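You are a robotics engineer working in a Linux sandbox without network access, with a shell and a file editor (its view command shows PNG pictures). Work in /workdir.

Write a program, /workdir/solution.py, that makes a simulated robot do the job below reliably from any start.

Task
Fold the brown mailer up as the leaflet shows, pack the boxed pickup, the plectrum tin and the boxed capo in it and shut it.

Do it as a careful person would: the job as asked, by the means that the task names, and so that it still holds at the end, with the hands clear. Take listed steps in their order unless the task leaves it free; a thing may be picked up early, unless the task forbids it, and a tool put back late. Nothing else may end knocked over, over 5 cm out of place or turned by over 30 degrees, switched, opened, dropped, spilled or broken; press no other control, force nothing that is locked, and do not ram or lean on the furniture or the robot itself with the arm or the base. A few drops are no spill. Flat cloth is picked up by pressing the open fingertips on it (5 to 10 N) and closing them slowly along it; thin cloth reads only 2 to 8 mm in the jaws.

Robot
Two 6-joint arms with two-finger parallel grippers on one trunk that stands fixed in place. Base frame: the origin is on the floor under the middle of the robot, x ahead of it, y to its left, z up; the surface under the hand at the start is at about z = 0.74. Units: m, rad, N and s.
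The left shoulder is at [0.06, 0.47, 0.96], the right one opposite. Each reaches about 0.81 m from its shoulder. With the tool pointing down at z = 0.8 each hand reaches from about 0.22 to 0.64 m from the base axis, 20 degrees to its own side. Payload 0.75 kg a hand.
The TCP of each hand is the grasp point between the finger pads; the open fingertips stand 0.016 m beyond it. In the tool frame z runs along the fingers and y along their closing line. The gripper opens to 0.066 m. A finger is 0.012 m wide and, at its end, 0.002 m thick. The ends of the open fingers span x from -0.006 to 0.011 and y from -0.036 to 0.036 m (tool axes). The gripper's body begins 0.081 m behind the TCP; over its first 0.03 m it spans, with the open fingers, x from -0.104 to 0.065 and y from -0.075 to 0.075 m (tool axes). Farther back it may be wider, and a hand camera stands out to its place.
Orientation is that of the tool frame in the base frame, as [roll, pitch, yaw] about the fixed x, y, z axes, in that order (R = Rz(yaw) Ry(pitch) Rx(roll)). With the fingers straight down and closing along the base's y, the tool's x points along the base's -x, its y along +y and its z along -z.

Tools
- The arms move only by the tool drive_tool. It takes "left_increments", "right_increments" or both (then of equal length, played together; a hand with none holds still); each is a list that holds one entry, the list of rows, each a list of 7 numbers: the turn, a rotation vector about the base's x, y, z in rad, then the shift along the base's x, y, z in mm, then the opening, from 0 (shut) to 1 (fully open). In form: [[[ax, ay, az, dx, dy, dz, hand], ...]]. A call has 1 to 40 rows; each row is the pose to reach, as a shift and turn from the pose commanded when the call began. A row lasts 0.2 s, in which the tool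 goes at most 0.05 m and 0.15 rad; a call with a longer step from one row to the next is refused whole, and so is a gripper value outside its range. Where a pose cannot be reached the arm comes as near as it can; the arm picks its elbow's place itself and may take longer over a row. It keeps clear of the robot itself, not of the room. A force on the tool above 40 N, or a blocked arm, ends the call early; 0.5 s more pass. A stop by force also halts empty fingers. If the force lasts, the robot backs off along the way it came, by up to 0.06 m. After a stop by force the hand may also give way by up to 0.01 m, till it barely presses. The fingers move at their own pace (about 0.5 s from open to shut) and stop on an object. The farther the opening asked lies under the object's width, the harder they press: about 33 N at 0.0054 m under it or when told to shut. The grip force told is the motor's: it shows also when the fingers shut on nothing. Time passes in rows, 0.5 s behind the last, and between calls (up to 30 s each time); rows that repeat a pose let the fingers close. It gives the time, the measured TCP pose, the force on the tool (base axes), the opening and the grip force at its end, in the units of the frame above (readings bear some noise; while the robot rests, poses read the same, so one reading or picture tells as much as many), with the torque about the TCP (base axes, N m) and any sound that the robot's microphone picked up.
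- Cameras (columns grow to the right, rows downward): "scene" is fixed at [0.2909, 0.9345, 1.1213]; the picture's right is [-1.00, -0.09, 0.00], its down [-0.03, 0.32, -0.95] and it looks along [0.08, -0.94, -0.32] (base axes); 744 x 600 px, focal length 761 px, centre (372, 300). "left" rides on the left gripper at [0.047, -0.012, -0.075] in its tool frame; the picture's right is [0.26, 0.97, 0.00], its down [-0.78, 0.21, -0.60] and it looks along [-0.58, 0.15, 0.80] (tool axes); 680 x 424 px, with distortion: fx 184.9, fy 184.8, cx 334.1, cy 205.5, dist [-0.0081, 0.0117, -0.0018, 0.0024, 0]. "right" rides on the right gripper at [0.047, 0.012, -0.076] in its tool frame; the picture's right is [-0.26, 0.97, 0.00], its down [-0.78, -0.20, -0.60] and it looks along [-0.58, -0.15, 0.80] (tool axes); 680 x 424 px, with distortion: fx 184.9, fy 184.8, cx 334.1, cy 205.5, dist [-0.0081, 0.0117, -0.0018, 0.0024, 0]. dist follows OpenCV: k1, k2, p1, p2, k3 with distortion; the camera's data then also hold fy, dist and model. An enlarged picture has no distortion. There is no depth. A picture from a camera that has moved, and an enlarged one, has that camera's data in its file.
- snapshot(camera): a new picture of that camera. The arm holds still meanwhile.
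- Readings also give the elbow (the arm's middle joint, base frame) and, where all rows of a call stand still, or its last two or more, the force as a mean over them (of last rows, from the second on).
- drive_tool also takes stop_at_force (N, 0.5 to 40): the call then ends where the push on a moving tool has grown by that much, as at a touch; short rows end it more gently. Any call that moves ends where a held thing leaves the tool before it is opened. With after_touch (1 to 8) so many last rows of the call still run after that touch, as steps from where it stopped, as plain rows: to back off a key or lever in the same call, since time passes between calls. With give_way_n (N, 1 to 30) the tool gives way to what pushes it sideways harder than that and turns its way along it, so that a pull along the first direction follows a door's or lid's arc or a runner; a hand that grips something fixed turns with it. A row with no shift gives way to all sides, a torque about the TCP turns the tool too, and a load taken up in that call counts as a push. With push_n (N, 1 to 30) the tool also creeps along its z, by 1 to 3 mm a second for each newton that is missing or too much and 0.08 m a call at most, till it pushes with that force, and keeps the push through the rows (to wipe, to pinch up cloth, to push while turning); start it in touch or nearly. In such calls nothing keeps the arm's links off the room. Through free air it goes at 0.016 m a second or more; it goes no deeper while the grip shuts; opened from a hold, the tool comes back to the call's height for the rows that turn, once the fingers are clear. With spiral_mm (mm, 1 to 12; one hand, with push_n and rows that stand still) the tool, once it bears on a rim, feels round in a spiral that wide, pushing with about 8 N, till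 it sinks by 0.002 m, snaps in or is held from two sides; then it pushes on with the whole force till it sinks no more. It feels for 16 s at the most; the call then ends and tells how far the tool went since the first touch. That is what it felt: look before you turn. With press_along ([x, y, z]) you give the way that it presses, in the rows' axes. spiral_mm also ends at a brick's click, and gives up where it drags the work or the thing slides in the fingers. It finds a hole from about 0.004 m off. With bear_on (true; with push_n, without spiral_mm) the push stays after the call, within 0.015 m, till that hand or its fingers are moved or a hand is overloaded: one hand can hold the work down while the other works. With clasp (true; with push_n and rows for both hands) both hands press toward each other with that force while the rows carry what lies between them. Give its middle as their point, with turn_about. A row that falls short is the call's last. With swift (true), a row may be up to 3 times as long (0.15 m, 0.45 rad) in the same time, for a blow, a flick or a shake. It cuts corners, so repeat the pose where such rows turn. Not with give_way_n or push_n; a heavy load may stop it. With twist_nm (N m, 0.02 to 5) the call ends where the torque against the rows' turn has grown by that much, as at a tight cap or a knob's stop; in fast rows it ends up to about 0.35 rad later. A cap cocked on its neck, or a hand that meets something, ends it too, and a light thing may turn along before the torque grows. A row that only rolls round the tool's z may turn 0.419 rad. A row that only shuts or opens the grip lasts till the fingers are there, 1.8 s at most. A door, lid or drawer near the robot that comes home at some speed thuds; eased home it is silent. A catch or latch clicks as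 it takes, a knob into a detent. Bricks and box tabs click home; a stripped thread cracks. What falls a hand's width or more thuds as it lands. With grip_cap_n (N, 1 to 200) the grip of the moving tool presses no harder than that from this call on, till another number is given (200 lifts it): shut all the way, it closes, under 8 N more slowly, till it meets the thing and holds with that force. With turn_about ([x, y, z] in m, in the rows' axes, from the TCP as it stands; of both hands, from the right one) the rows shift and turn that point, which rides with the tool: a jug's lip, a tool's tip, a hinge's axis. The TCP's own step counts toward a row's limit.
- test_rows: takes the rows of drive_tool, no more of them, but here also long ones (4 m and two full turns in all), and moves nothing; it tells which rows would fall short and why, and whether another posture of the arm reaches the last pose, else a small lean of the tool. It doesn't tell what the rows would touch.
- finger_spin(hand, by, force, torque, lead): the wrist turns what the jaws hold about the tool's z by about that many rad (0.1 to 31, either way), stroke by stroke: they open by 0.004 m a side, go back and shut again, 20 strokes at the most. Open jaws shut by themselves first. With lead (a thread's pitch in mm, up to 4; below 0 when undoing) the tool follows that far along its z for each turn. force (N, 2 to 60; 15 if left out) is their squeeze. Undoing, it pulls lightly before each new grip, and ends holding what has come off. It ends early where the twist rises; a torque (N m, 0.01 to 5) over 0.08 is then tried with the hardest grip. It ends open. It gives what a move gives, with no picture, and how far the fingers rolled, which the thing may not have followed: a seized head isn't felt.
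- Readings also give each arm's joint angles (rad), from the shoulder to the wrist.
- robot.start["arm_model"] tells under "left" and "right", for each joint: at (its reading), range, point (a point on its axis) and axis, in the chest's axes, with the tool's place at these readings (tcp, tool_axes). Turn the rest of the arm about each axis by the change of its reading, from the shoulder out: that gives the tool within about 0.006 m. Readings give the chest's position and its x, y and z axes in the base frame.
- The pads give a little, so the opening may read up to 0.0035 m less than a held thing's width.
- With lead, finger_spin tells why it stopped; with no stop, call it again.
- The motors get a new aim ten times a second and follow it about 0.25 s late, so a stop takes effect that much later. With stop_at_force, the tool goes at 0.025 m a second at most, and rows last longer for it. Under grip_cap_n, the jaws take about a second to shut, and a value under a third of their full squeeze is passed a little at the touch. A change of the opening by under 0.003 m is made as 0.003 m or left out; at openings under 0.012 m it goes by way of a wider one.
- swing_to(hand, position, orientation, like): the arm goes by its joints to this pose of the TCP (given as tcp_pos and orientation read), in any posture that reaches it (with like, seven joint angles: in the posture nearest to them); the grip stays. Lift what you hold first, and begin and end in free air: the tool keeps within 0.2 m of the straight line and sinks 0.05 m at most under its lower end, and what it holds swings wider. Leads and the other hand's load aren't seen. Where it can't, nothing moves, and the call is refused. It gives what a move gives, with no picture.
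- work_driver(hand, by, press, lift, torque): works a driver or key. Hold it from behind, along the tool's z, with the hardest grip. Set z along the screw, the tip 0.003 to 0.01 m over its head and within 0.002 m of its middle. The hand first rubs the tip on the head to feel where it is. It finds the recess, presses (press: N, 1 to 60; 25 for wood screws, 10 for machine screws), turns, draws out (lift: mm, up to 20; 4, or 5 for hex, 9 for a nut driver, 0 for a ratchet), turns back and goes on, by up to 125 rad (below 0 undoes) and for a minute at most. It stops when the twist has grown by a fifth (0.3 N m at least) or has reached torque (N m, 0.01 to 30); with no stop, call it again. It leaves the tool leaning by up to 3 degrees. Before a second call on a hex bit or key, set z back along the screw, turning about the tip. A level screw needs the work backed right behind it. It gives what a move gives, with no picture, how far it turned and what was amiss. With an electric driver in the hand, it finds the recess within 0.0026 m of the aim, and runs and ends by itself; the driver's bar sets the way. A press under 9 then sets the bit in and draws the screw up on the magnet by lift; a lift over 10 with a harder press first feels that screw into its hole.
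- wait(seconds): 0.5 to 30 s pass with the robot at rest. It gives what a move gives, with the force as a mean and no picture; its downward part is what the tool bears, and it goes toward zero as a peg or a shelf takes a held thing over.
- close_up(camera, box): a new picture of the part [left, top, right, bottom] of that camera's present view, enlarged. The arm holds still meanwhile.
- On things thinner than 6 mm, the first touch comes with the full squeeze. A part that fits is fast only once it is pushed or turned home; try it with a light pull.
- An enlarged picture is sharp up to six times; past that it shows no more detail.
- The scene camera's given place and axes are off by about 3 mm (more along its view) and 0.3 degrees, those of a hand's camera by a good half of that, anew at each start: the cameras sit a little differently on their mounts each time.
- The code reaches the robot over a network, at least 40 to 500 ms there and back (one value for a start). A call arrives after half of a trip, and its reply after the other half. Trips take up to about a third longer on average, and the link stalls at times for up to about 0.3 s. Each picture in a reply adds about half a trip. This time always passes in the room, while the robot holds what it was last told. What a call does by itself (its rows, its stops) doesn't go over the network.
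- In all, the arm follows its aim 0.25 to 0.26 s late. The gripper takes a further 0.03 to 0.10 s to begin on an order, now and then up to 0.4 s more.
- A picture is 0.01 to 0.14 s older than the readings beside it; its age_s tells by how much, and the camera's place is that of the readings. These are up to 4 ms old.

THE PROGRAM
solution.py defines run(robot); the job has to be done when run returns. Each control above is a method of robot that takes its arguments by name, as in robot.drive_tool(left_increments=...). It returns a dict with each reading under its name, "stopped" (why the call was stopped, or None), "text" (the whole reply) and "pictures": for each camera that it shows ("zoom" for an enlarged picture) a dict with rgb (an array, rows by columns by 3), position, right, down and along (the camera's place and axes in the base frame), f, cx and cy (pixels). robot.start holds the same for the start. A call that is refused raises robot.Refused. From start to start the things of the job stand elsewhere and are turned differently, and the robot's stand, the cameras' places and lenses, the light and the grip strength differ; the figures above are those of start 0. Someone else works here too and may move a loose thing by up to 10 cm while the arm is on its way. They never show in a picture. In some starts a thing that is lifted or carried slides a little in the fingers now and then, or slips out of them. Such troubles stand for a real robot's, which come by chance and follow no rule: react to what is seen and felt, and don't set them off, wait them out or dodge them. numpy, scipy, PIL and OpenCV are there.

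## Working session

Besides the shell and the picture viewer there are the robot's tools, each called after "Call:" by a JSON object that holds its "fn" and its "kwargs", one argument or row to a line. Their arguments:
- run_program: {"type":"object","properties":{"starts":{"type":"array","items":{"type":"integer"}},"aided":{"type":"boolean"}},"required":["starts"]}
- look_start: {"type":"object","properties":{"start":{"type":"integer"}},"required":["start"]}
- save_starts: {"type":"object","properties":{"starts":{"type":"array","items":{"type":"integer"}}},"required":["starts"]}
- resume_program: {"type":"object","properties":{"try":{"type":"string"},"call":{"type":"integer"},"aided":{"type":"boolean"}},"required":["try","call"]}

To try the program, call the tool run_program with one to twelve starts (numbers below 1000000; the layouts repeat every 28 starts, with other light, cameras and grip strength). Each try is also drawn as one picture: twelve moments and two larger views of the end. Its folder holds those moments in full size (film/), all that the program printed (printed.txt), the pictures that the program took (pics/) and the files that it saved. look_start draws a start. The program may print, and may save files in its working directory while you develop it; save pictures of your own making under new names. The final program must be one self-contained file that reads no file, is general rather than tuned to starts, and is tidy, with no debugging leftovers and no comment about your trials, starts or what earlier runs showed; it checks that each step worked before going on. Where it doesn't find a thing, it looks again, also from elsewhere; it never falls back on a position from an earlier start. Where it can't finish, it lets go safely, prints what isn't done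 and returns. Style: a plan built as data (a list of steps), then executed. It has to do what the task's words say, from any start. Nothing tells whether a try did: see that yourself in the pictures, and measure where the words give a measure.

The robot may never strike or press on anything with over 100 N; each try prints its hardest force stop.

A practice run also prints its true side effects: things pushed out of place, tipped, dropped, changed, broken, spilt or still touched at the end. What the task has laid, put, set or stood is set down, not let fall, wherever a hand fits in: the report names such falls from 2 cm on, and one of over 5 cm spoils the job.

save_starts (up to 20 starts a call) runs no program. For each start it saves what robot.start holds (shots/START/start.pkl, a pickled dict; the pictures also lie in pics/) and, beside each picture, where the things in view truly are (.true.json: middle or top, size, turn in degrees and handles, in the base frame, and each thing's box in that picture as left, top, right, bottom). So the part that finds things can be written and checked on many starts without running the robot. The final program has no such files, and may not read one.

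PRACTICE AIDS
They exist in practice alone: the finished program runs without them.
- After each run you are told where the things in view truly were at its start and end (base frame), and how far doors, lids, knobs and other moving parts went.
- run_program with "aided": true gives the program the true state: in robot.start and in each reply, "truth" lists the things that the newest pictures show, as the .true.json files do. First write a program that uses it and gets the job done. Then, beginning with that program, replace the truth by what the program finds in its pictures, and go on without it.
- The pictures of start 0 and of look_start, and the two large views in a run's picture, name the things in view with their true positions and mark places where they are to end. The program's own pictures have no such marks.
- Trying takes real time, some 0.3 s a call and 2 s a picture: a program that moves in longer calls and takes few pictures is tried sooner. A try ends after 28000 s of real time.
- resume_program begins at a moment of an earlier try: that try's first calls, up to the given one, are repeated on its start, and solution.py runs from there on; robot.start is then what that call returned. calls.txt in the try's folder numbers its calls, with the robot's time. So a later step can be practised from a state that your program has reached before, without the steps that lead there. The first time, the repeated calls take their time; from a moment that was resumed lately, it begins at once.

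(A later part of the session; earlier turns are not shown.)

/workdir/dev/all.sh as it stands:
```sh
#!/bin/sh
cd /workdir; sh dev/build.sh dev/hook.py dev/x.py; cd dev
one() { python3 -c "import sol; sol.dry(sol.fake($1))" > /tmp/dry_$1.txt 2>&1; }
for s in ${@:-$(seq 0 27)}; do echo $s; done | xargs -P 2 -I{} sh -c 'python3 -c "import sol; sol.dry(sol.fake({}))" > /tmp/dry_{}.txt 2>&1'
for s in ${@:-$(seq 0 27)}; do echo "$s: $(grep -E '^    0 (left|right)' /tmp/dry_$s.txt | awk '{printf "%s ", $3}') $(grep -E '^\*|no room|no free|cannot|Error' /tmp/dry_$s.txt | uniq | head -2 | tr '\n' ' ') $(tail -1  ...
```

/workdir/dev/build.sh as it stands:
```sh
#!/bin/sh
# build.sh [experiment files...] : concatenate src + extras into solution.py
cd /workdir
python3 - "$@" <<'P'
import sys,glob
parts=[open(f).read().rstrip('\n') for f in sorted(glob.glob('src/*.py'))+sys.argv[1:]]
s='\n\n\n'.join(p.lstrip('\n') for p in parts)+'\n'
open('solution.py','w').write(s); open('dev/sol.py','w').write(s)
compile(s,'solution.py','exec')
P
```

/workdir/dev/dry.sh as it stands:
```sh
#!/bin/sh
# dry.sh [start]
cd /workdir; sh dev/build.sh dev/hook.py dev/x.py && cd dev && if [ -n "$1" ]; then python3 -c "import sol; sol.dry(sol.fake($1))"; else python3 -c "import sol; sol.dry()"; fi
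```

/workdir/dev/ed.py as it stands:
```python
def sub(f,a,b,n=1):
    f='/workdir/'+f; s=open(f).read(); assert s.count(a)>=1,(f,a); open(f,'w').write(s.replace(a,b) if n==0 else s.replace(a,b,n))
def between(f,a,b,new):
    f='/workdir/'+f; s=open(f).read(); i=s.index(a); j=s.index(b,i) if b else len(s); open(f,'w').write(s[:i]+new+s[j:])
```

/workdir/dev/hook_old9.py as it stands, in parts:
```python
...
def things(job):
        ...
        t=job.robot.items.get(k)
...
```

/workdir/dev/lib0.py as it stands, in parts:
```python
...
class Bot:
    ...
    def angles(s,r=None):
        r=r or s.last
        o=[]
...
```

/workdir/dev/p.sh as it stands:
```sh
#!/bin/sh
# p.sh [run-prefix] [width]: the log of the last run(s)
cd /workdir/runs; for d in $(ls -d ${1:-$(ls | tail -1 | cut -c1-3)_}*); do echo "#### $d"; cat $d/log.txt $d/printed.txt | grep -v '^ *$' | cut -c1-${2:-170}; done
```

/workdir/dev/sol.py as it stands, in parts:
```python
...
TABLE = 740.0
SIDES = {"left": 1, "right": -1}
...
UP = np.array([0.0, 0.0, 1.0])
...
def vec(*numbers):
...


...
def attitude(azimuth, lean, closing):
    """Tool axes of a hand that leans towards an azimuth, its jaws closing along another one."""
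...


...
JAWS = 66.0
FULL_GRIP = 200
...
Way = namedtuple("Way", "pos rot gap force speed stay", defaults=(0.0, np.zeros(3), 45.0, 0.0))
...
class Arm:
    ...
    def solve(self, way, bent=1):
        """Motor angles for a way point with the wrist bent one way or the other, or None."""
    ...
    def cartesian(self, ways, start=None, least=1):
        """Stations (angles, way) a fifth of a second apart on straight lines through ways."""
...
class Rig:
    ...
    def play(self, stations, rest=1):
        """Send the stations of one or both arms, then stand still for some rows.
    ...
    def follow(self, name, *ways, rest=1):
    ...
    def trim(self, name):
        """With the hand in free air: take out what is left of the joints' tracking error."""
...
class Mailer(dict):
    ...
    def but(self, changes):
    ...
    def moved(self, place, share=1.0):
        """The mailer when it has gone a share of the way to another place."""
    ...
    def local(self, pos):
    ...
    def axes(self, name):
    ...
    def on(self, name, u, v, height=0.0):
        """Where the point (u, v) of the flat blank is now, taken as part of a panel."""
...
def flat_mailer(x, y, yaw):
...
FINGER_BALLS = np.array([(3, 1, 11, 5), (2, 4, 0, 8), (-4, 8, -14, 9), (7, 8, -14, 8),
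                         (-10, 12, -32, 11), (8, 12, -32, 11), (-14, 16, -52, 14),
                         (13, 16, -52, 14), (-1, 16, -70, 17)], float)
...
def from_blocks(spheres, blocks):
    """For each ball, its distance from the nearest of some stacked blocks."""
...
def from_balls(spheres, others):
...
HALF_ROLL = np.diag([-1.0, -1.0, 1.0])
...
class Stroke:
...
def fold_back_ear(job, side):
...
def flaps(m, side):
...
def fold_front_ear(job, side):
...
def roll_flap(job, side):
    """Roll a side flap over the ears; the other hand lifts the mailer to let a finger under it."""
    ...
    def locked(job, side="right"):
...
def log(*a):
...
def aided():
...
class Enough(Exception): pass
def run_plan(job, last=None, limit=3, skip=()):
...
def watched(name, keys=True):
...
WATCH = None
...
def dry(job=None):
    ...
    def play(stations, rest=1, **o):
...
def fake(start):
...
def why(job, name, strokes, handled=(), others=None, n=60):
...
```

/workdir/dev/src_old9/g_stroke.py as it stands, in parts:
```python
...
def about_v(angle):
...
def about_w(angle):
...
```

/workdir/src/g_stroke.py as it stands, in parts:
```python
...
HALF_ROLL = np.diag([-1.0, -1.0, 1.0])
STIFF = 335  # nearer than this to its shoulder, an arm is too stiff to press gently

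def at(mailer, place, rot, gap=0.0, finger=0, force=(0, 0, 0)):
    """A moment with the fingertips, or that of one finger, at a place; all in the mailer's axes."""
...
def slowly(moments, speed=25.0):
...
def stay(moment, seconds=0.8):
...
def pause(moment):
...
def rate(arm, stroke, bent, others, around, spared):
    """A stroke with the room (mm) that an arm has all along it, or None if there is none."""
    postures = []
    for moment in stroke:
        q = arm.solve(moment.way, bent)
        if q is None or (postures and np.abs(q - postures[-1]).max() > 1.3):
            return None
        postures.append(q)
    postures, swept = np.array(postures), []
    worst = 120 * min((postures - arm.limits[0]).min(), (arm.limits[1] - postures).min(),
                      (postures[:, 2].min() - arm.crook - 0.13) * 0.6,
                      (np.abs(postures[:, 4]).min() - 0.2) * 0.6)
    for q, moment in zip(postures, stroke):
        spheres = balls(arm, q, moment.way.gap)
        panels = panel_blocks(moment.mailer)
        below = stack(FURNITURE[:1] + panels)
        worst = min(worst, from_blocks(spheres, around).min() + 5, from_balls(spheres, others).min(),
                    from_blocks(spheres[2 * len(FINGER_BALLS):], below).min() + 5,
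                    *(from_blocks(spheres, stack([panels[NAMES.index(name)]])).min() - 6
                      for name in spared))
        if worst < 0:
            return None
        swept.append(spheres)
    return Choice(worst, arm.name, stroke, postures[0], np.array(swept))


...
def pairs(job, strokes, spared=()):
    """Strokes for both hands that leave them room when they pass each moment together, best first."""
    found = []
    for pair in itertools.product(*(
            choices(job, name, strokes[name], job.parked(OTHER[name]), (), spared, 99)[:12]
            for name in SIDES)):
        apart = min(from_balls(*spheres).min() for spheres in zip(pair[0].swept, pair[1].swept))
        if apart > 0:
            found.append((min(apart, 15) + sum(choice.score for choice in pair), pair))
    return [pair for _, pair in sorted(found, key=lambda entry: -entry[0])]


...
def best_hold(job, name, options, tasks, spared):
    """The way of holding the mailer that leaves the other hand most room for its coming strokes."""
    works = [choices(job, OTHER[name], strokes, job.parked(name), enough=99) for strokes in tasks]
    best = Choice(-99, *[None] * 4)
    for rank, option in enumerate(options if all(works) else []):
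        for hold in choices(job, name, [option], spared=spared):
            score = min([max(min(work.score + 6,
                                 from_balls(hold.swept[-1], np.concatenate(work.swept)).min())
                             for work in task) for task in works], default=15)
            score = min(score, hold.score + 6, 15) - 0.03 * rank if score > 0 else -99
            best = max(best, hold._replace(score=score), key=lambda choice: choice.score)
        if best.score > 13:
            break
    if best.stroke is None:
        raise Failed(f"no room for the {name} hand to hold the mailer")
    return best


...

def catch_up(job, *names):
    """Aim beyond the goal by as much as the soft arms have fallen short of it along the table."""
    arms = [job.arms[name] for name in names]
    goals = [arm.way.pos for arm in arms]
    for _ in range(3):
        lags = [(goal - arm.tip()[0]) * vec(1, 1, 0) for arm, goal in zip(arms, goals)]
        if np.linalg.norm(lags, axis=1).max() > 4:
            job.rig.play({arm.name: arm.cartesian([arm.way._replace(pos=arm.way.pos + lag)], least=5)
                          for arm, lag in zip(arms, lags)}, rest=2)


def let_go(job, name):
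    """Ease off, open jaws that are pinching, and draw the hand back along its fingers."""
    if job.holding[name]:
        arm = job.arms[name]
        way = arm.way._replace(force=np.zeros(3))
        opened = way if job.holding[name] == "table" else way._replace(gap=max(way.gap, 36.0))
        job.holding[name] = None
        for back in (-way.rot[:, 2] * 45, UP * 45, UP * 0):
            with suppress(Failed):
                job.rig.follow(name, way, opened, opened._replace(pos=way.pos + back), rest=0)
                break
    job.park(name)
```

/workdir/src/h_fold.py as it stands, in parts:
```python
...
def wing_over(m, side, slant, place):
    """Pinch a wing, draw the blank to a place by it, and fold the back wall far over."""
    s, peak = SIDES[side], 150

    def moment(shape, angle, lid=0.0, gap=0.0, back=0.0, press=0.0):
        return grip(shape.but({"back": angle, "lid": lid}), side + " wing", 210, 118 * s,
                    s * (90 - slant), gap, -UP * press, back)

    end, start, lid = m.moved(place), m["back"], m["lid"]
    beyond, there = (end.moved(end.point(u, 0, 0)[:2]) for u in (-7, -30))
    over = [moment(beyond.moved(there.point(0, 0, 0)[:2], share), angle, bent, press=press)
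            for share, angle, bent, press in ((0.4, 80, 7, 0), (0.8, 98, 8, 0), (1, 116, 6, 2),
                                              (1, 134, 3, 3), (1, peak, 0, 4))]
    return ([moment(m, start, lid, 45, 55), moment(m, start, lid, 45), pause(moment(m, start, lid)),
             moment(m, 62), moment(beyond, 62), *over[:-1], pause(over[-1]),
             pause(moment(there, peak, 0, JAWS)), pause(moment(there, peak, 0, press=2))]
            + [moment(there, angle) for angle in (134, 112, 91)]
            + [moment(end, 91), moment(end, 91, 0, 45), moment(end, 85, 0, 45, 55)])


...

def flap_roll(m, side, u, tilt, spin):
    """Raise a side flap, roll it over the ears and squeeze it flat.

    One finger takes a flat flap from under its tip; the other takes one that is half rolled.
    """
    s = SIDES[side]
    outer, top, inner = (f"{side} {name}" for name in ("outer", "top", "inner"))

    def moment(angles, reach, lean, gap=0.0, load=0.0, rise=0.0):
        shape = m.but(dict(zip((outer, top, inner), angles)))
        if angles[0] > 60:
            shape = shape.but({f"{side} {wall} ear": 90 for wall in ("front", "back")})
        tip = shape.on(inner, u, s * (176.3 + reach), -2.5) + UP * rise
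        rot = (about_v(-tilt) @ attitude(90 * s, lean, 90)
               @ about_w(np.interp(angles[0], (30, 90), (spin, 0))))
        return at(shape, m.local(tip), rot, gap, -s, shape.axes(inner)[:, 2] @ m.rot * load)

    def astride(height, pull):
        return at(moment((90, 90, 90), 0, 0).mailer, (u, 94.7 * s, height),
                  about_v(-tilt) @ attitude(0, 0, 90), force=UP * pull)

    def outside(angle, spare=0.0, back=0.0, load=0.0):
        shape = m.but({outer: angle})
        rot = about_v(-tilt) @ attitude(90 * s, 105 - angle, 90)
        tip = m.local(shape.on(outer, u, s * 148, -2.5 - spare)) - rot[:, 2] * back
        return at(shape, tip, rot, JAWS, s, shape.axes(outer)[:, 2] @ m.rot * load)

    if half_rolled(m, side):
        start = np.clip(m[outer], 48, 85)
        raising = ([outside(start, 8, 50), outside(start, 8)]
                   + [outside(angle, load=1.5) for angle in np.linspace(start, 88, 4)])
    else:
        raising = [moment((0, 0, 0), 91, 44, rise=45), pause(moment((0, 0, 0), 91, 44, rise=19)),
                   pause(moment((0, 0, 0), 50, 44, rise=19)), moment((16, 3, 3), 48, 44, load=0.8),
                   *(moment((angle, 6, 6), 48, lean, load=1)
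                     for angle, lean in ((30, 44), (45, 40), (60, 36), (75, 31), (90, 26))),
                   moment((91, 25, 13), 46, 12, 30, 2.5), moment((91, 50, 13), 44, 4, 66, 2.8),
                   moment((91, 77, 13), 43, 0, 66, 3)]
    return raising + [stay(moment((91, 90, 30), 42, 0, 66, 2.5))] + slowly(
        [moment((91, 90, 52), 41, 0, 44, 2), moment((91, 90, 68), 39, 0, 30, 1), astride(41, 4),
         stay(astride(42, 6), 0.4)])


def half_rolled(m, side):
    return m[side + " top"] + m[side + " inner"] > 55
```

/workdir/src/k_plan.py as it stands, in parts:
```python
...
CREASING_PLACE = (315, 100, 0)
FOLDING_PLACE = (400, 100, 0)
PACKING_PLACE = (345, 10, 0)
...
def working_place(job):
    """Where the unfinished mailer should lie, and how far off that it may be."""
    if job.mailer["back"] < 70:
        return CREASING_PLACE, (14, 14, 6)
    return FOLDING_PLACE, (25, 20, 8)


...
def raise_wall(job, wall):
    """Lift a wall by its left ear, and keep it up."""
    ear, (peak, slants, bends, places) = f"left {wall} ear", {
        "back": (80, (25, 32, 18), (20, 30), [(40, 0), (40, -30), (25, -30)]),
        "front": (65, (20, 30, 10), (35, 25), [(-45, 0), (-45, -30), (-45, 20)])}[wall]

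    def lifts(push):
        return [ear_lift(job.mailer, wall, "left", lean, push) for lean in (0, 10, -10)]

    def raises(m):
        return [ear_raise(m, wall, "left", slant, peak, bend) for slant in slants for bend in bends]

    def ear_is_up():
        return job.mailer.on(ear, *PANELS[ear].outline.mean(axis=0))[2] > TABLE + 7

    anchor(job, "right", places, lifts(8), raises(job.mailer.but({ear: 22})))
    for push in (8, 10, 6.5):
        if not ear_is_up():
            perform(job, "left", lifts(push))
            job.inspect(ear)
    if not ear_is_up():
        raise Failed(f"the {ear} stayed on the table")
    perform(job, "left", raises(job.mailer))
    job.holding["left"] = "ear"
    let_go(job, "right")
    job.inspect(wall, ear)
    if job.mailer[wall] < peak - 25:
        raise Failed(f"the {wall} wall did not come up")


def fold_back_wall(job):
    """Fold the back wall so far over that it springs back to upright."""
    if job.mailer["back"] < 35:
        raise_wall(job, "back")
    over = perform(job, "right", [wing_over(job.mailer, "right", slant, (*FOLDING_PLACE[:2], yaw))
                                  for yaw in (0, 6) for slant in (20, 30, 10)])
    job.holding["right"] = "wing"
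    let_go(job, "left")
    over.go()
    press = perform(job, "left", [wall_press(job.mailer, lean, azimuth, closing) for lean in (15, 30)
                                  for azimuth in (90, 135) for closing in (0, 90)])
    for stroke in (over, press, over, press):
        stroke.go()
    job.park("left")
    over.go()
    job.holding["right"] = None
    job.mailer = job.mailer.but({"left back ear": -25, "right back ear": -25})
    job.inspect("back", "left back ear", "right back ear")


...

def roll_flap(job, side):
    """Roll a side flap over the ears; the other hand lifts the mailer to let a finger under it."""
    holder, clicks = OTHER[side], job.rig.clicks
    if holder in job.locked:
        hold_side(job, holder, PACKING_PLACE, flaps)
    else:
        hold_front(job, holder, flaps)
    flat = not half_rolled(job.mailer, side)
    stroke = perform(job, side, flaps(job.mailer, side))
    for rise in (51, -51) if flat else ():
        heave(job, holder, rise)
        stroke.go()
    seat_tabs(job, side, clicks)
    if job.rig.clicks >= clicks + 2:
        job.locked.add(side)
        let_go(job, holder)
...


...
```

```bash
cd /workdir
cat > dev/feas.py <<'E'
import sys; sys.path.insert(0,'/workdir/dev')
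import sol, io, contextlib, re
from sol import *
def trial(place, state, steps, start=4):
    job = fake(start); job.mailer = flat_mailer(*place).but(state); job.board_home = job.things['board'].centre
    out = io.StringIO()
    def ex(job):
        for s in steps:
            try: s(job)
            except Failed as e: print('FAIL'); break
    sol.experiment = ex
    with contextlib.redirect_stdout(out): dry(job)
    t = out.getvalue()
    return ' '.join(re.findall(r'^    0 (?:left|right) (\S+)', t, re.M)) + (' X' if 'FAIL' in t else '') + (' ERR ' + t[-300:] if 'Error' in t else '')
BACK = {'back': 88, 'left back ear': 83, 'right back ear': 80}
E
cat > /tmp/f1.py <<'E'
import sys; sys.path.insert(0,'/workdir/dev')
from feas import *
import sol
for x in map(int,sys.argv[1:]):
  for y in (70,85,100,115):
    sol.FOLDING_PLACE=(x,y,0)
    st={'back':88,'left back ear':-42,'right back ear':-42}
    print(x,y,trial((x,y,0),st,[lambda j:fold_back_ear(j,'left'),lambda j:fold_back_ear(j,'right')]),'|',trial((x,y,0),BACK,[lambda j:fold_front_ear(j,'left'),lambda j:fold_front_ear(j,'right'),lambda j:roll_flap(j,'right')]),flush=True)
E
(python3 /tmp/f1.py 375 390 405 > /tmp/a.txt &  python3 /tmp/f1.py 420 435 450 > /tmp/b.txt; wait); cat /tmp/a.txt /tmp/b.txt
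```

```text
375 70 13 7 X |  X
375 85 13 7 8 2 |  X
375 100 13 7 9 3 |  X
375 115 13 7 7 1 |  X
390 70 13 7 6 -0 | 11 11 6 11 7 8 7 2
390 85 13 7 12 6 | 8 7 3 13 7 12 7 6
390 100 13 7 13 7 | 6 7 -0 13 7 13 7 9
390 115 13 7 10 4 |  X
405 70 15 12 5 -1 | 14 15 11 11 7 13 7 8
405 85 15 12 11 5 | 13 10 8 13 7 13 7 8
405 100 15 11 8 2 | 11 7 5 13 7 13 7 8
405 115 15 11 8 2 | 9 7 3 13 7 12 10 10
420 70 15 12 7 1 | 14 15 13 11 7 8 7 2
420 85 15 12 8 2 | 14 15 14 13 7 7 7 1
420 100 15 12 8 2 | 14 15 11 13 7 7 8 1
420 115 15 12 8 2 | 13 8 9 13 7 11 10 5
435 70 15 12 X | 14 15 14 11 7 X
435 85 15 13 8 2 | 14 15 14 13 7 X
435 100 15 13 8 2 | 14 15 14 13 7 6 9 -0
435 115 15 12 8 2 | 12 10 14 13 7 X
450 70 12 6 8 2 | 14 15 14 13 7 X
450 85 13 7 8 2 | 14 15 14 13 7 X
450 100 14 8 8 2 | 10 13 14 13 7 6 10 -0
450 115 14 8 4 -2 | 10 12 14 13 7 X
```

```bash
cd /workdir; python3 - <<'E'
import sys; sys.path.insert(0,'dev')
from ed import *
between('src/h_fold.py','def flap_roll','def half_rolled','''def flap_roll(m, side, u, tilt, spin):
    """Raise a side flap, roll it over the ears and squeeze it flat, first high up and then low.

    One finger takes a flat flap from under its tip; the other takes one that is half rolled.
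    """
    s = SIDES[side]
    outer, top, inner = (f"{side} {name}" for name in ("outer", "top", "inner"))

    def moment(angles, reach, lean, gap=0.0, load=0.0, rise=0.0):
        shape = m.but(dict(zip((outer, top, inner), angles)))
        if angles[0] > 60:
            shape = shape.but({f"{side} {wall} ear": 90 for wall in ("front", "back")})
        tip = shape.on(inner, u, s * (176.3 + reach), -2.5) + UP * rise
        rot = (about_v(-tilt) @ attitude(90 * s, lean, 90)
               @ about_w(np.interp(angles[0], (30, 90), (spin, 0))))
        return at(shape, m.local(tip), rot, gap, -s, shape.axes(inner)[:, 2] @ m.rot * load)

    def astride(height, lean, gap=0.0):
        return at(moment((90, 90, 90), 0, 0).mailer, (u, s * min(94.7, 99.5 - gap / 2), height),
                  about_v(-tilt) @ attitude(90 * s, lean, 90), gap)

    def outside(angle, spare=0.0, back=0.0, load=0.0):
        shape = m.but({outer: angle})
        lean = np.interp(angle, (48, 88), (44 - abs(spin) / 12, 15))
        rot = about_v(-tilt) @ attitude(90 * s, lean, 90)
        tip = m.local(shape.on(outer, u, s * 152, -2.5 - spare)) - rot[:, 2] * back
        return at(shape, tip, rot, JAWS, s, shape.axes(outer)[:, 2] @ m.rot * load)

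    if half_rolled(m, side):
        start = np.clip(m[outer], 48, 85)
        raising = ([outside(start, 8, 50), outside(start, 8)]
                   + [outside(angle, load=1.5) for angle in np.linspace(start, 88, 4)])
    else:
        raising = [moment((0, 0, 0), 91, 44, rise=45), pause(moment((0, 0, 0), 91, 44, rise=19)),
                   pause(moment((0, 0, 0), 50, 44, rise=19)), moment((16, 3, 3), 48, 44, load=0.8),
                   *(moment((angle, 6, 6), 48, lean, load=1)
                     for angle, lean in ((30, 44), (45, 40), (60, 36), (75, 31), (90, 26))),
                   moment((91, 25, 13), 46, 12, 30, 2.5), moment((91, 50, 13), 44, 4, 66, 2.8),
                   moment((91, 77, 13), 43, 0, 66, 3)]
    return raising + [stay(moment((91, 90, 30), 42, 0, 66, 2.5))] + slowly(
        [moment((91, 90, 52), 41, 0, 44, 2), moment((91, 90, 68), 39, 0, 30, 1), astride(38, 0, 25),
         astride(17, -4, 31), astride(16, -5), stay(astride(16, 4), 0.4)])


''')
sub('src/h_fold.py',"""            + [moment(there, angle) for angle in (134, 112, 91)]
            + [moment(end, 91), moment(end, 91, 0, 45), moment(end, 85, 0, 45, 55)])""","""            + [moment(there, angle) for angle in (134, 114, 98)]
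            + [moment(end, 98), moment(end, 96, 0, 45), moment(end, 92, 0, 45, 55)])""")
sub('src/h_fold.py',"end, start, lid = m.moved(place), m","end, start, lid = m.moved(np.add(place, (9, -5, 0))), m")
sub('src/k_plan.py',"FOLDING_PLACE = (400, 100, 0)","FOLDING_PLACE = (405, 100, 0)")
sub('src/k_plan.py',"return FOLDING_PLACE, (25, 20, 8)","return FOLDING_PLACE, (15, 18, 7)")
sub('src/k_plan.py','{"left back ear": -25, "right back ear": -25}','{"left back ear": -40, "right back ear": -40}')
between('src/g_stroke.py','def catch_up','def let_go','''def catch_up(job, *names):
    """Aim beyond the goal by as much as the soft arms have fallen short of it along the table."""
    stations = {}
    for arm in (job.arms[name] for name in names):
        lag = (arm.way.pos - arm.tip()[0]) * vec(1, 1, 0)
        lag *= 12 / max(np.linalg.norm(lag), 12)
        stations[arm.name] = arm.cartesian([arm.way._replace(pos=arm.way.pos + lag)], least=5)
    job.rig.play(stations, rest=2)


''')
E
cat > dev/x.py <<'E'
RESUME = ('074_start38', 382)
def seat_tabs(job, name, clicks):
    arm, rig = job.arms[name], job.rig
    way = arm.way
    rig.follow(name, way._replace(stay=1.0))
    for cap in (6, 3, 1.5):
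        if rig.clicks < clicks + 2:
            rig.cap = cap; log('cap', cap)
            rig.follow(name, way._replace(stay=1.0, force=-UP * 3))
    rig.cap = FULL_GRIP
    up = way._replace(pos=way.pos + UP * 30, gap=15.0, speed=25)
    log('open'); rig.follow(name, way._replace(gap=13.0, stay=.6))
    rig.follow(name, up)
    if rig.clicks < clicks + 2:
        rig.cap = 8; log('slide')
        rig.follow(name, up._replace(gap=0.0, stay=1))
        rig.follow(name, *(Way(up.pos - UP * depth, way.rot, 0.0, -UP * push, 12) for depth, push in ((2, 12), (6, 19), (12, 20))), rest=3)
        rig.cap = FULL_GRIP
        rig.follow(name, Way(arm.tip()[0], way.rot, 15.0))
    top = Way(vec(*way.pos[:2], TABLE + 74), way.rot, speed=25)
    above = Way(top.pos + UP * 14, way.rot)
    rig.follow(name, above._replace(gap=18.0), above)
    rig.trim(name)
    for push in (17, 25):
        if rig.clicks < clicks + 2:
            rig.follow(name, top, top._replace(force=-UP * push), rest=3)
    rig.follow(name, top, above)
_co = carry_on
def carry_on(job, name, moments):
    if not WATCH or len(moments) < 9: return _co(job, name, moments)
    _co(job, name, moments[:-8])
    for mo in moments[-8:]: _co(job, name, [mo])
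def experiment(job):
    aided(); watched('roll_flap', lambda side: [side + ' ' + k for k in ('outer', 'top', 'inner')] + ['front', 'back']); run_plan(job, 'roll the left side wall over', 2)
E
sh dev/dry.sh | cut -c1-150
```

```text
== before roll the left side wall over x1 t=0
    382 right 14 at [-25. -95.  42.] lean 25 az 180 close 90 q345 [-0.5  1.   1.3]
    382 left 13 at [ -5. 226.  18.] lean 44 az 95 close 85 q345 [-1.4  0.7  1.1]
open
== end t=204
* DONE {} x=409 y=101 back=88 RI=100 front=89 RO=90 LBE=79 RBE=90 RT=79 LFE=84 RFE=90
cpu 1 s, robot 204 s
```

```bash
cd /workdir; cat > /tmp/f2.py <<'E'
import sys; sys.path.insert(0,'/workdir/dev')
from feas import *
import sol
def pop(s): return {s+' outer':50,s+' top':45,s+' inner':64,'left front ear':84,'right front ear':84}
for pl in ((405,100,0),(424,96,-6)):
    print(trial(pl,{**BACK,**pop('right'),'front':52},[lambda j:roll_flap(j,'right')]))
print(trial((345,10,0),{**BACK,**pop('left'),'front':89,'right outer':90,'right top':80,'right inner':100},[lambda j:j.locked.add('right'),lambda j:roll_flap(j,'left')]))
E
python3 /tmp/f2.py
```

```text
5 8
9 8
 X
```

```bash
cd /workdir; cat > /tmp/f2.py <<'E'
import sys; sys.path.insert(0,'/workdir/dev')
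from feas import *
import sol
sol.DRY=True
def pop(s): return {s+' outer':50,s+' top':45,s+' inner':64,'left front ear':84,'right front ear':84}
job=fake(4)
for pl in ((345,10,0),(370,30,0),(400,60,0),(400,100,0)):
    m=flat_mailer(*pl).but({**BACK,**pop('left'),'front':89,'right outer':90,'right top':80,'right inner':100})
    print(pl); why(job,'left',flaps(m,'left')[:2]+flaps(m,'left')[3:5])
    for mo in flaps(m,'left')[1]: 
        q=job.arms['left'].solve(mo.way._replace(rot=mo.way.rot@HALF_ROLL)); print(None if q is None else q[5].round(1),end=' ')
    print()
E
python3 /tmp/f2.py
```

```text
(345, 10, 0)
     opt 0 -25 lid#24@6 | -999 jump@4 j5
     opt 1 -25 lid#24@6 | -999 unreach@0
     opt 2 -23 lid#24@11 | -999 jump@4 j5
     opt 3 -23 lid#24@11 | -999 unreach@0
None None None 2.8 2.5 2.4 2.1 2.1 2.1 2.1 2.1 2.1 2.2 
(370, 30, 0)
     opt 0 -25 lid#24@6 | -999 jump@4 j5
     opt 1 -25 lid#24@6 | -999 unreach@0
     opt 2 -23 lid#24@11 | -999 jump@4 j5
     opt 3 -23 lid#24@11 | -999 unreach@0
None None None 2.9 2.6 2.5 2.2 2.2 2.2 2.2 2.1 2.1 2.3 
(400, 60, 0)
     opt 0 -25 lid#24@6 | -999 jump@4 j5
     opt 1 -25 lid#24@6 | -999 unreach@0
     opt 2 -23 lid#24@11 | -999 jump@4 j5
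     opt 3 -23 lid#24@11 | -999 unreach@3
None -3.0 None None 2.8 2.6 2.3 2.3 2.3 2.3 2.2 2.2 2.4 
(400, 100, 0)
     opt 0 -25 lid#24@6 | -999 unreach@4
     opt 1 -25 lid#24@6 | -999 unreach@3
     opt 2 -23 lid#24@11 | -999 unreach@4
     opt 3 -23 lid#24@11 | -999 unreach@3
-2.9 -2.8 -2.9 None 2.9 2.7 2.4 2.3 2.4 2.3 2.3 2.3 2.4 
```

```bash
cd /workdir; python3 - <<'E'
import sys; sys.path.insert(0,'dev')
from ed import *
sub('src/h_fold.py',"""        lean = np.interp(angle, (48, 88), (44 - abs(spin) / 12, 15))
        rot = about_v(-tilt) @ attitude(90 * s, lean, 90)
""","""        rot = (about_v(-tilt) @ attitude(90 * s, np.interp(angle, (48, 88), (34, 14)), 90)
               @ about_w(np.interp(angle, (48, 88), (spin / 6, 0))))
""")
E
sh dev/build.sh dev/hook.py dev/x.py; python3 /tmp/f2.py
```

```text
(345, 10, 0)
     opt 0 -25 lid#24@6 | -999 jump@3 j5
     opt 1 -25 lid#24@6 | -999 unreach@3
     opt 2 -23 lid#24@11 | -999 jump@3 j5
     opt 3 -23 lid#24@11 | -999 unreach@3
-2.4 -2.2 -2.3 None 2.7 2.3 2.1 2.1 2.1 2.1 2.1 2.1 2.2 
(370, 30, 0)
     opt 0 -25 lid#24@6 | -999 unreach@3
     opt 1 -25 lid#24@6 | -999 jump@4 j5
     opt 2 -23 lid#24@11 | -999 unreach@3
     opt 3 -23 lid#24@11 | -999 jump@4 j5
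-2.4 -2.2 -2.3 -2.9 2.8 2.4 2.2 2.2 2.2 2.2 2.1 2.1 2.3 
(400, 60, 0)
     opt 0 -25 lid#24@6 | -999 unreach@3
     opt 1 -25 lid#24@6 | -999 jump@4 j5
     opt 2 -23 lid#24@11 | -999 unreach@3
     opt 3 -23 lid#24@11 | -999 jump@4 j5
-2.3 -2.2 -2.2 -2.8 3.0 2.5 2.3 2.3 2.3 2.3 2.2 2.2 2.4 
(400, 100, 0)
     opt 0 -25 lid#24@6 | -999 unreach@3
     opt 1 -25 lid#24@6 | -999 unreach@4
     opt 2 -23 lid#24@11 | -999 jump@4 j5
     opt 3 -23 lid#24@11 | -999 unreach@4
-2.2 -2.1 -2.1 -2.7 None 2.7 2.4 2.3 2.4 2.3 2.3 2.3 2.4 
```

```bash
cd /workdir; sed -i 's|(spin / 6, 0)|(-spin / 6, 0)|' src/h_fold.py; sh dev/build.sh dev/hook.py dev/x.py; cat >> /tmp/f2.py <<'E'
def pop(s): return {s+' outer':50,s+' top':45,s+' inner':64,'left front ear':84,'right front ear':84}
for pl in ((405,100,0),(424,96,-6)):
    print(trial(pl,{**BACK,**pop('right'),'front':52},[lambda j:roll_flap(j,'right')]))
print(trial((345,10,0),{**BACK,**pop('left'),'front':89,'right outer':90,'right top':80,'right inner':100},[lambda j:j.locked.add('right'),lambda j:roll_flap(j,'left')]))
E
python3 /tmp/f2.py | tail -9
```

```text
(400, 100, 0)
     opt 0 -25 lid#24@6 | -999 unreach@3
     opt 1 -25 lid#24@6 | -999 unreach@0
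     opt 2 -23 lid#24@11 | -999 jump@4 j5
     opt 3 -23 lid#24@11 | -999 unreach@0
None None None 2.9 2.8 2.7 2.4 2.3 2.4 2.3 2.3 2.3 2.4 
5 8
9 7
10 4
```

```bash
cd /workdir; sed -i 's|(-spin / 6, 0)|(spin / 6, 0)|' src/h_fold.py; sh dev/build.sh dev/hook.py dev/x.py; python3 /tmp/f2.py | tail -1
```

```text
10 4
```

Call:
{"fn": "resume_program", "kwargs": {
  "try": "074_start38",
  "call": 382,
  "aided": true
}}

```text
start 38: the program ran to its end; ended at 1280 s after 86 calls; force stops 0; side effects: wj order board was pushed out of place; picture: runs/075_start38/film.png
truly, at the start (base frame, m): brown mailer middle [0.348, 0.236, 0.741], turned -86.0 degrees; boxed pickup middle [0.349, -0.113, 0.758], turned 63.0 degrees; brown mailer inside top [0.352, 0.236, 0.743], turned -86.0 degrees; plectrum tin middle [0.42, -0.154, 0.756], turned 54.0 degrees; boxed capo middle [0.487, -0.193, 0.756], turned 65.0 degrees; order board middle [0.416, -0.152, 0.744], turned 60.0 degrees; brown mailer back wall middle [0.445, 0.242, 0.741], turned to -0.0 degrees (shut 90.0, open 0.0); brown mailer right inner wall middle [0.361, 0.025, 0.741], turned to 0.0 degrees (shut 90.0, open 0.0); brown mailer front wall middle [0.251, 0.23, 0.741], turned to 0.0 degrees (shut 90.0, open 0.0); brown mailer left outer wall middle [0.34, 0.369, 0.741], turned to 0.0 degrees (shut 90.0, open 0.0); brown mailer right outer wall middle [0.356, 0.102, 0.741], turned to 0.0 degrees (shut 90.0, open 0.0); brown mailer left back ear middle [0.436, 0.364, 0.741], turned to 0.0 degrees (shut 90.0, open 0.0); brown mailer right back ear middle [0.451, 0.119, 0.741], turned to 0.0 degrees (shut 90.0, open 0.0); brown mailer right wall top middle [0.359, 0.063,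 0.741], turned to 0.0 degrees (shut 90.0, open 0.0); brown mailer lid middle [0.54, 0.248, 0.741], turned to -0.0 degrees (shut 90.0, open 0.0); brown mailer left front ear middle [0.245, 0.352, 0.741], turned to -0.0 degrees (shut 90.0, open 0.0)
truly, at the end (base frame, m): brown mailer middle [0.343, 0.009, 0.741], turned -89.0 degrees; boxed pickup middle [0.269, -0.246, 0.758], turned 61.0 degrees; brown mailer inside top [0.347, 0.009, 0.743], turned -89.0 degrees; plectrum tin middle [0.339, -0.29, 0.756], turned 52.0 degrees; boxed capo middle [0.405, -0.331, 0.756], turned 63.0 degrees
truly, parts that move: brown mailer back wall turns from 90 (shut) to 0 (open) degrees: -0 at the start, -0 to 161 on the way, 89 at the end; brown mailer right inner wall turns from 90 (shut) to 0 (open) degrees: 0 at the start, 0 to 111 on the way, 101.2 at the end; brown mailer front wall turns from 90 (shut) to 0 (open) degrees: 0 at the start, 0 to 90.3 on the way, 89.1 at the end; brown mailer left outer wall turns from 90 (shut) to 0 (open) degrees: 0 at the start, -1.7 to 90.3 on the way, 89.7 at the end; brown mailer right outer wall turns from 90 (shut) to 0 (open) degrees: 0 at the start, 0 to 90.3 on the way, 89.7 at the end; brown mailer left back ear turns from 90 (shut) to 0 (open) degrees: 0 at the start, -74.2 to 133.5 on the way, 89.6 at the end; brown mailer right back ear turns from 90 (shut) to 0 (open) degrees: 0 at the start, -74.2 to 130.9 on the way, 89.6 at the end; brown mailer right wall top turns from 90 (shut) to 0 (open) degrees: 0 at the start, 0 to 80.5 on the way, 78.1 at the end
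* DONE {} x=343 y=9 back=89 RI=101 front=89 LO=90 RO=90 LBE=90 RBE=90 RT=78 LFE=90 RFE=90 LT=81 LI=98
```

```bash
cd /workdir; sh dev/p.sh 075 130 | grep -v '^    [0-9]' | sed 's/ r tip.*//; s/x=[0-9]* y=[0-9-]* yaw=[0-9-]* //' | paste -sd' ' | sed 's/      \. /\n/g; s/  */ /g' | tail -24
```

```text
418 l tip [-7 87 54] want [-5 86 53] gap 66.1/66 F [ 1 -2 6] T LO=87 LT=89 LI=30
420 l tip [-7 89 40] want [-5 85 41] gap 44.2/44 F [-2 2 4] T front=89 LO=89 LT=97 LI=48
422 l tip [-5 87 39] want [-5 89 37] gap 29.7/30 F [0 0 6] T front=89 LO=89 LT=98 LI=54
424 l tip [-6 87 39] want [-5 87 38] gap 25.2/25 F [-6 9 2] T front=89 LO=89 LT=98 LI=56
426 l tip [-3 83 19] want [-5 84 17] gap 31.6/31 F [-1 4 4] T front=89 LO=90 LT=96 LI=64
428 l tip [-3 94 20] want [-5 95 16] gap 8.7/0 F [ 6 -9 -4] T front=89 LO=90 LT=71 LI=109
430 l tip [-3 93 19] want [-5 95 16] gap 8.7/0 F [ 7 -10 -3] T front=89 LO=90 LT=70 LI=110
432 l tip [-3 93 19] want [-5 95 16] gap 8.7/0 F [ 6 -9 -5] T front=89 LO=90 LT=70 LI=110 cap 6
434 l tip [-3 93 19] want [-5 95 16] gap 9.5/0 F [ 5 -7 -3] T front=89 LO=90 LT=70 LI=110 cap 3
436 l tip [-4 94 18] want [-5 95 16] gap 9.8/0 F [ 4 -5 -3] T front=89 LO=90 LT=71 LI=109 cap 1.5
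438 l tip [-5 94 18] want [-5 95 16] gap 9.8/0 F [ 2 -4 -3] T front=89 LO=90 LT=72 LI=108 open
440 l tip [-5 94 19] want [-5 95 16] gap 13.2/13 F [ 3 -5 -3] T front=89 LO=90 LT=69 LI=110
442 l tip [-6 95 46] want [-5 95 46] gap 16.2/15 F [ 1 0 -7] T front=89 LO=90 LT=69 LI=109 slide
444 l tip [-5 94 47] want [-5 95 46] gap 9.2/0 F [-1 0 0] T front=88 LO=90 LT=75 LI=106 HEARD 446 click, click
446 l tip [-7 95 32] want [-5 95 34] gap 9.2/0 F [ 4 -9 18] T front=88 LO=90 LT=81 LI=100
448 l tip [-10 97 26] want [-7 95 32] gap 15.1/15 F [ 2 -4 -1] T front=89 LO=90 LT=81 LI=99
450 l tip [-5 95 90] want [-5 95 88] gap 0.0/0 F [ 0 0 -4] T LO=90 LT=81 LI=98
452 l tip [-1 93 91] want [-5 95 88] gap 0.0/0 F [ 2 -1 3] T LO=90 LT=81 LI=98
454 l tip [-6 96 86] want [-5 95 88] gap 0.0/0 F [ 1 -2 -6] T LO=90 LT=81 LI=98
456 T LO=90 LT=81 LI=98
458 T back=89 front=89 LO=90 LT=81 LI=98
461 l tip [-82 -15 128] want [-80 -15 130] gap 65.8/66 F [-1 10 1] T front=89 LO=90 LT=81 LI=98
464 l tip [ 25 210 142] want [ 26 211 141] gap 65.8/66 F [-3 2 2] T back=89 front=89 LO=90 LT=81 LI=98
467 l tip [-10 461 476] want [ -8 460 475] gap 65.8/66 F [ 1 -2 -4] T x=343 y=9 yaw=1 look 468 LO=90 LT=90 LI=90 unseen ['LO', 'LT', 'LI'] moved [-0.7 -0.2 0. ] fit [-0.1 -0.6 -0.3] z 0 == CP 468 end t=1280 * DONE {} x=343 y=9 back=89 RI=101 front=89 LO=90 RO=90 LBE=90 RBE=90 RT=78 LFE=90 RFE=90 LT=81 LI=98
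```

```bash
cd /workdir
python3 - <<'E'
import sys; sys.path.insert(0,'dev')
from ed import *
between('src/k_plan.py','def seat_tabs','def roll_flap','''def seat_tabs(job, name, clicks):
    """From a low squeeze on a rolled wall, push its tabs down into their slots till they click."""
    arm, rig = job.arms[name], job.rig
    low = arm.way._replace(stay=0.0)
    high = low._replace(pos=low.pos + UP * 30)
    top = low._replace(pos=low.pos + UP * 58)
    for _ in range(2):
        if arm.gap > 11.5:
            rig.follow(name, low._replace(gap=24.0), low._replace(stay=1.0))
    for cap, force in ((8, 20), (11, 24)):
        if rig.clicks < clicks + 2:
            rig.follow(name, low._replace(gap=14.0), high._replace(gap=15.0))
            rig.cap = cap
            rig.follow(name, high._replace(stay=1.0),
                       *(Way(high.pos - UP * depth, high.rot, 0.0, -UP * force * share, 12)
                         for depth, share in ((2, 0.6), (6, 0.95), (12, 1))), rest=3)
            low = low._replace(pos=vec(*low.pos[:2], arm.tip()[0][2]))
            rig.follow(name, low)
            rig.cap = FULL_GRIP
    above = top._replace(pos=top.pos + UP * 14)
    rig.follow(name, low._replace(gap=16.0), above._replace(gap=18.0), above)
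    for push in (17, 25):
        if rig.clicks < clicks + 2:
            rig.trim(name)
            rig.follow(name, top, top._replace(force=-UP * push, stay=0.8), top, above)


''')
sub('src/k_plan.py','''"back": (80, (25, 32, 18), (20, 30), [(40, 0), (40, -30), (25, -30)]),
        "front": (65, (20, 30, 10), (35, 25), [(-45, 0), (-45, -30), (-45, 20)])}[wall]''','''"back": (80, (25, 32, 18), (20, 30), [(40, 0), (40, -30), (25, -30)]),
        "front": (65, (20, 30, 10), (35, 25), [(-45, 0), (-45, -30), (-45, 20)])}[wall]''')
sub('src/k_plan.py','for push in (8, 10, 6.5):','for push in (8, 9.5, 6.5):')
E
cat > dev/x.py <<'E'
CONFIRM = True
def experiment(job):
    aided(); watched('seat_tabs', lambda side, c: [side + ' ' + k for k in ('outer', 'top', 'inner')] + ['front', 'back']); run_plan(job)
E
sh dev/all.sh 1 5 8 16 22 25; sh dev/build.sh dev/hook.py dev/x.py
```

```text
1: 15 14 15 15 14 15 12 15 15 11 13 7 13 14 9 1 -1 8 7 2 9 5 12 9 6 15 15 -1 4 15 14 15 15  * DONE {} x=308 y=75 yaw=21  cpu 18 s, robot 1602 s
5: 15 13 15 15 14 15 7 15 15 11 13 7 13 14 9 1 -1 9 7 8 9 5 7 4 6 15 15 -1 4 15 14 15 15  * DONE {} x=316 y=123 yaw=-17  cpu 19 s, robot 1592 s
8: 13 15 4 15 14 15 7 15 15 11 13 7 13 14 10 1 -1 8 7 2 9 5 9 9 4 15 15 -1 4 15 14 15 15 15  * DONE {} x=341 y=294 yaw=10  cpu 19 s, robot 1661 s
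16: 15 15 15 14 15 12 15 15 11 13 7 13 14 10 1 -1 9 7 6 9 5 10 5 0 15 15 -1 4 15 14 15 15  * DONE {} x=336 y=137 yaw=38  cpu 18 s, robot 1587 s
22: 15 14 4 15 14 15 12 15 15 11 13 7 13 14 9 1 -1 9 7 8 9 5 -1 7 5 15 15 -1 4 15 14 15 15 15  * DONE {} x=368 y=244 yaw=8  cpu 18 s, robot 1621 s
25: 14 13 15 15 14 15 8 15 15 11 13 7 13 14 9 1 -1 9 7 6 9 5 3 9 11 15 15 -1 4 15 14 15 15  * DONE {} x=294 y=119 yaw=-10  cpu 18 s, robot 1600 s
```

```bash
cd /workdir; python3 - <<'E'
import sys; sys.path.insert(0,'dev')
from ed import *
sub('src/g_stroke.py',"STIFF = 335 ","SLACK = 6  # by so much the balls around an arm may overlap what they are kept from\nSTIFF = 335 ")
sub('src/g_stroke.py',"""        worst = min(worst, from_blocks(spheres, around).min() + 5, from_balls(spheres, others).min(),
                    from_blocks(spheres[2 * len(FINGER_BALLS):], below).min() + 5,""","""        worst = min(worst, from_blocks(spheres, around).min(), from_balls(spheres, others).min(),
                    from_blocks(spheres[2 * len(FINGER_BALLS):], below).min() + 3,""")
sub('src/g_stroke.py',"        if worst < 0:\n","        if worst < -SLACK:\n")
sub('src/g_stroke.py',"        if apart > 0:\n","        if apart > -SLACK:\n")
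between('src/g_stroke.py',"            score = min([max(min(work.score + 6,","        if best.score > 13:","""            score = min(hold.score + 6, 15)
            for task in works:
                apart = [from_balls(hold.swept[-1], np.concatenate(work.swept)).min()
                         for work in task]
                score = min(score, max(min(work.score + 6, room) if room > -SLACK else -99
                                       for work, room in zip(task, apart)))
            best = max(best, hold._replace(score=score - 0.03 * rank), key=lambda one: one.score)
""")
E
sh dev/all.sh 1 5 8 16 22 25; sh dev/build.sh dev/hook.py dev/x.py; grep -A3 'its left ear' /tmp/dry_1.txt | head -0; awk '/its left ear/,/its right ear/' /tmp/dry_1.txt
```

```text
1: 15 14 15 15 14 15 12 15 15 9 13 7 12 10 9 6 5 3 7 -3 7 5 7 6 1 15 13 -1 2 15 14 15 15  * DONE {} x=308 y=75 yaw=21  cpu 19 s, robot 1607 s
5: 15 13 15 15 14 15 6 15 15 9 13 7 12 10 9 6 5 9 7 3 7 5 2 2 1 15 13 -1 2 15 14 15 15  * DONE {} x=316 y=123 yaw=-17  cpu 19 s, robot 1596 s
8: 13 15 4 15 14 15 6 15 15 9 13 7 12 10 10 6 5 4 7 -2 7 5 6 6 4 15 13 -1 2 15 14 15 15 15  * DONE {} x=341 y=294 yaw=10  cpu 19 s, robot 1674 s
16: 15 15 15 14 15 7 15 15 9 13 7 12 10 10 6 5 7 7 1 7 5 5 1 -5 15 13 -1 2 15 14 15 15  * DONE {} x=336 y=137 yaw=38  cpu 19 s, robot 1581 s
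22: 15 14 4 15 14 15 12 15 15 9 13 7 12 10 9 6 5 9 7 8 7 5 -1 2 0 15 13 -1 2 15 14 15 15 15  * DONE {} x=368 y=244 yaw=8  cpu 18 s, robot 1625 s
25: 14 13 11 15 14 15 6 15 15 9 13 7 12 10 9 6 5 7 7 1 7 5 -2 5 6 15 13 -1 2 15 14 15 15  * DONE {} x=294 y=119 yaw=-10  cpu 18 s, robot 1597 s
== before fold the front wall up and its left ear in x1 t=534
    0 right 12 at [-45. -30.   4.] lean 15 az -95 close -5 q345 [0.1 1.  2.6]
    0 left 10 at [-82. 128.   4.] lean 12 az 149 close 90 q345 [ 0.1  0.4 -0.9]
    0 left 9 at [-106.  109.   19.] lean 48 az 117 close 90 q345 [-2.4  0.7  1.8]
    0 right 6 at [-78. -65.  36.] lean 35 az -132 close 180 q345 [-0.6  0.3 -0. ]
    0 left 5 at [-53. 141.  41.] lean 25 az 180 close -90 q345 [0.8 0.4 1.7]
== before fold the front wall up and its right ear in x1 t=748
```

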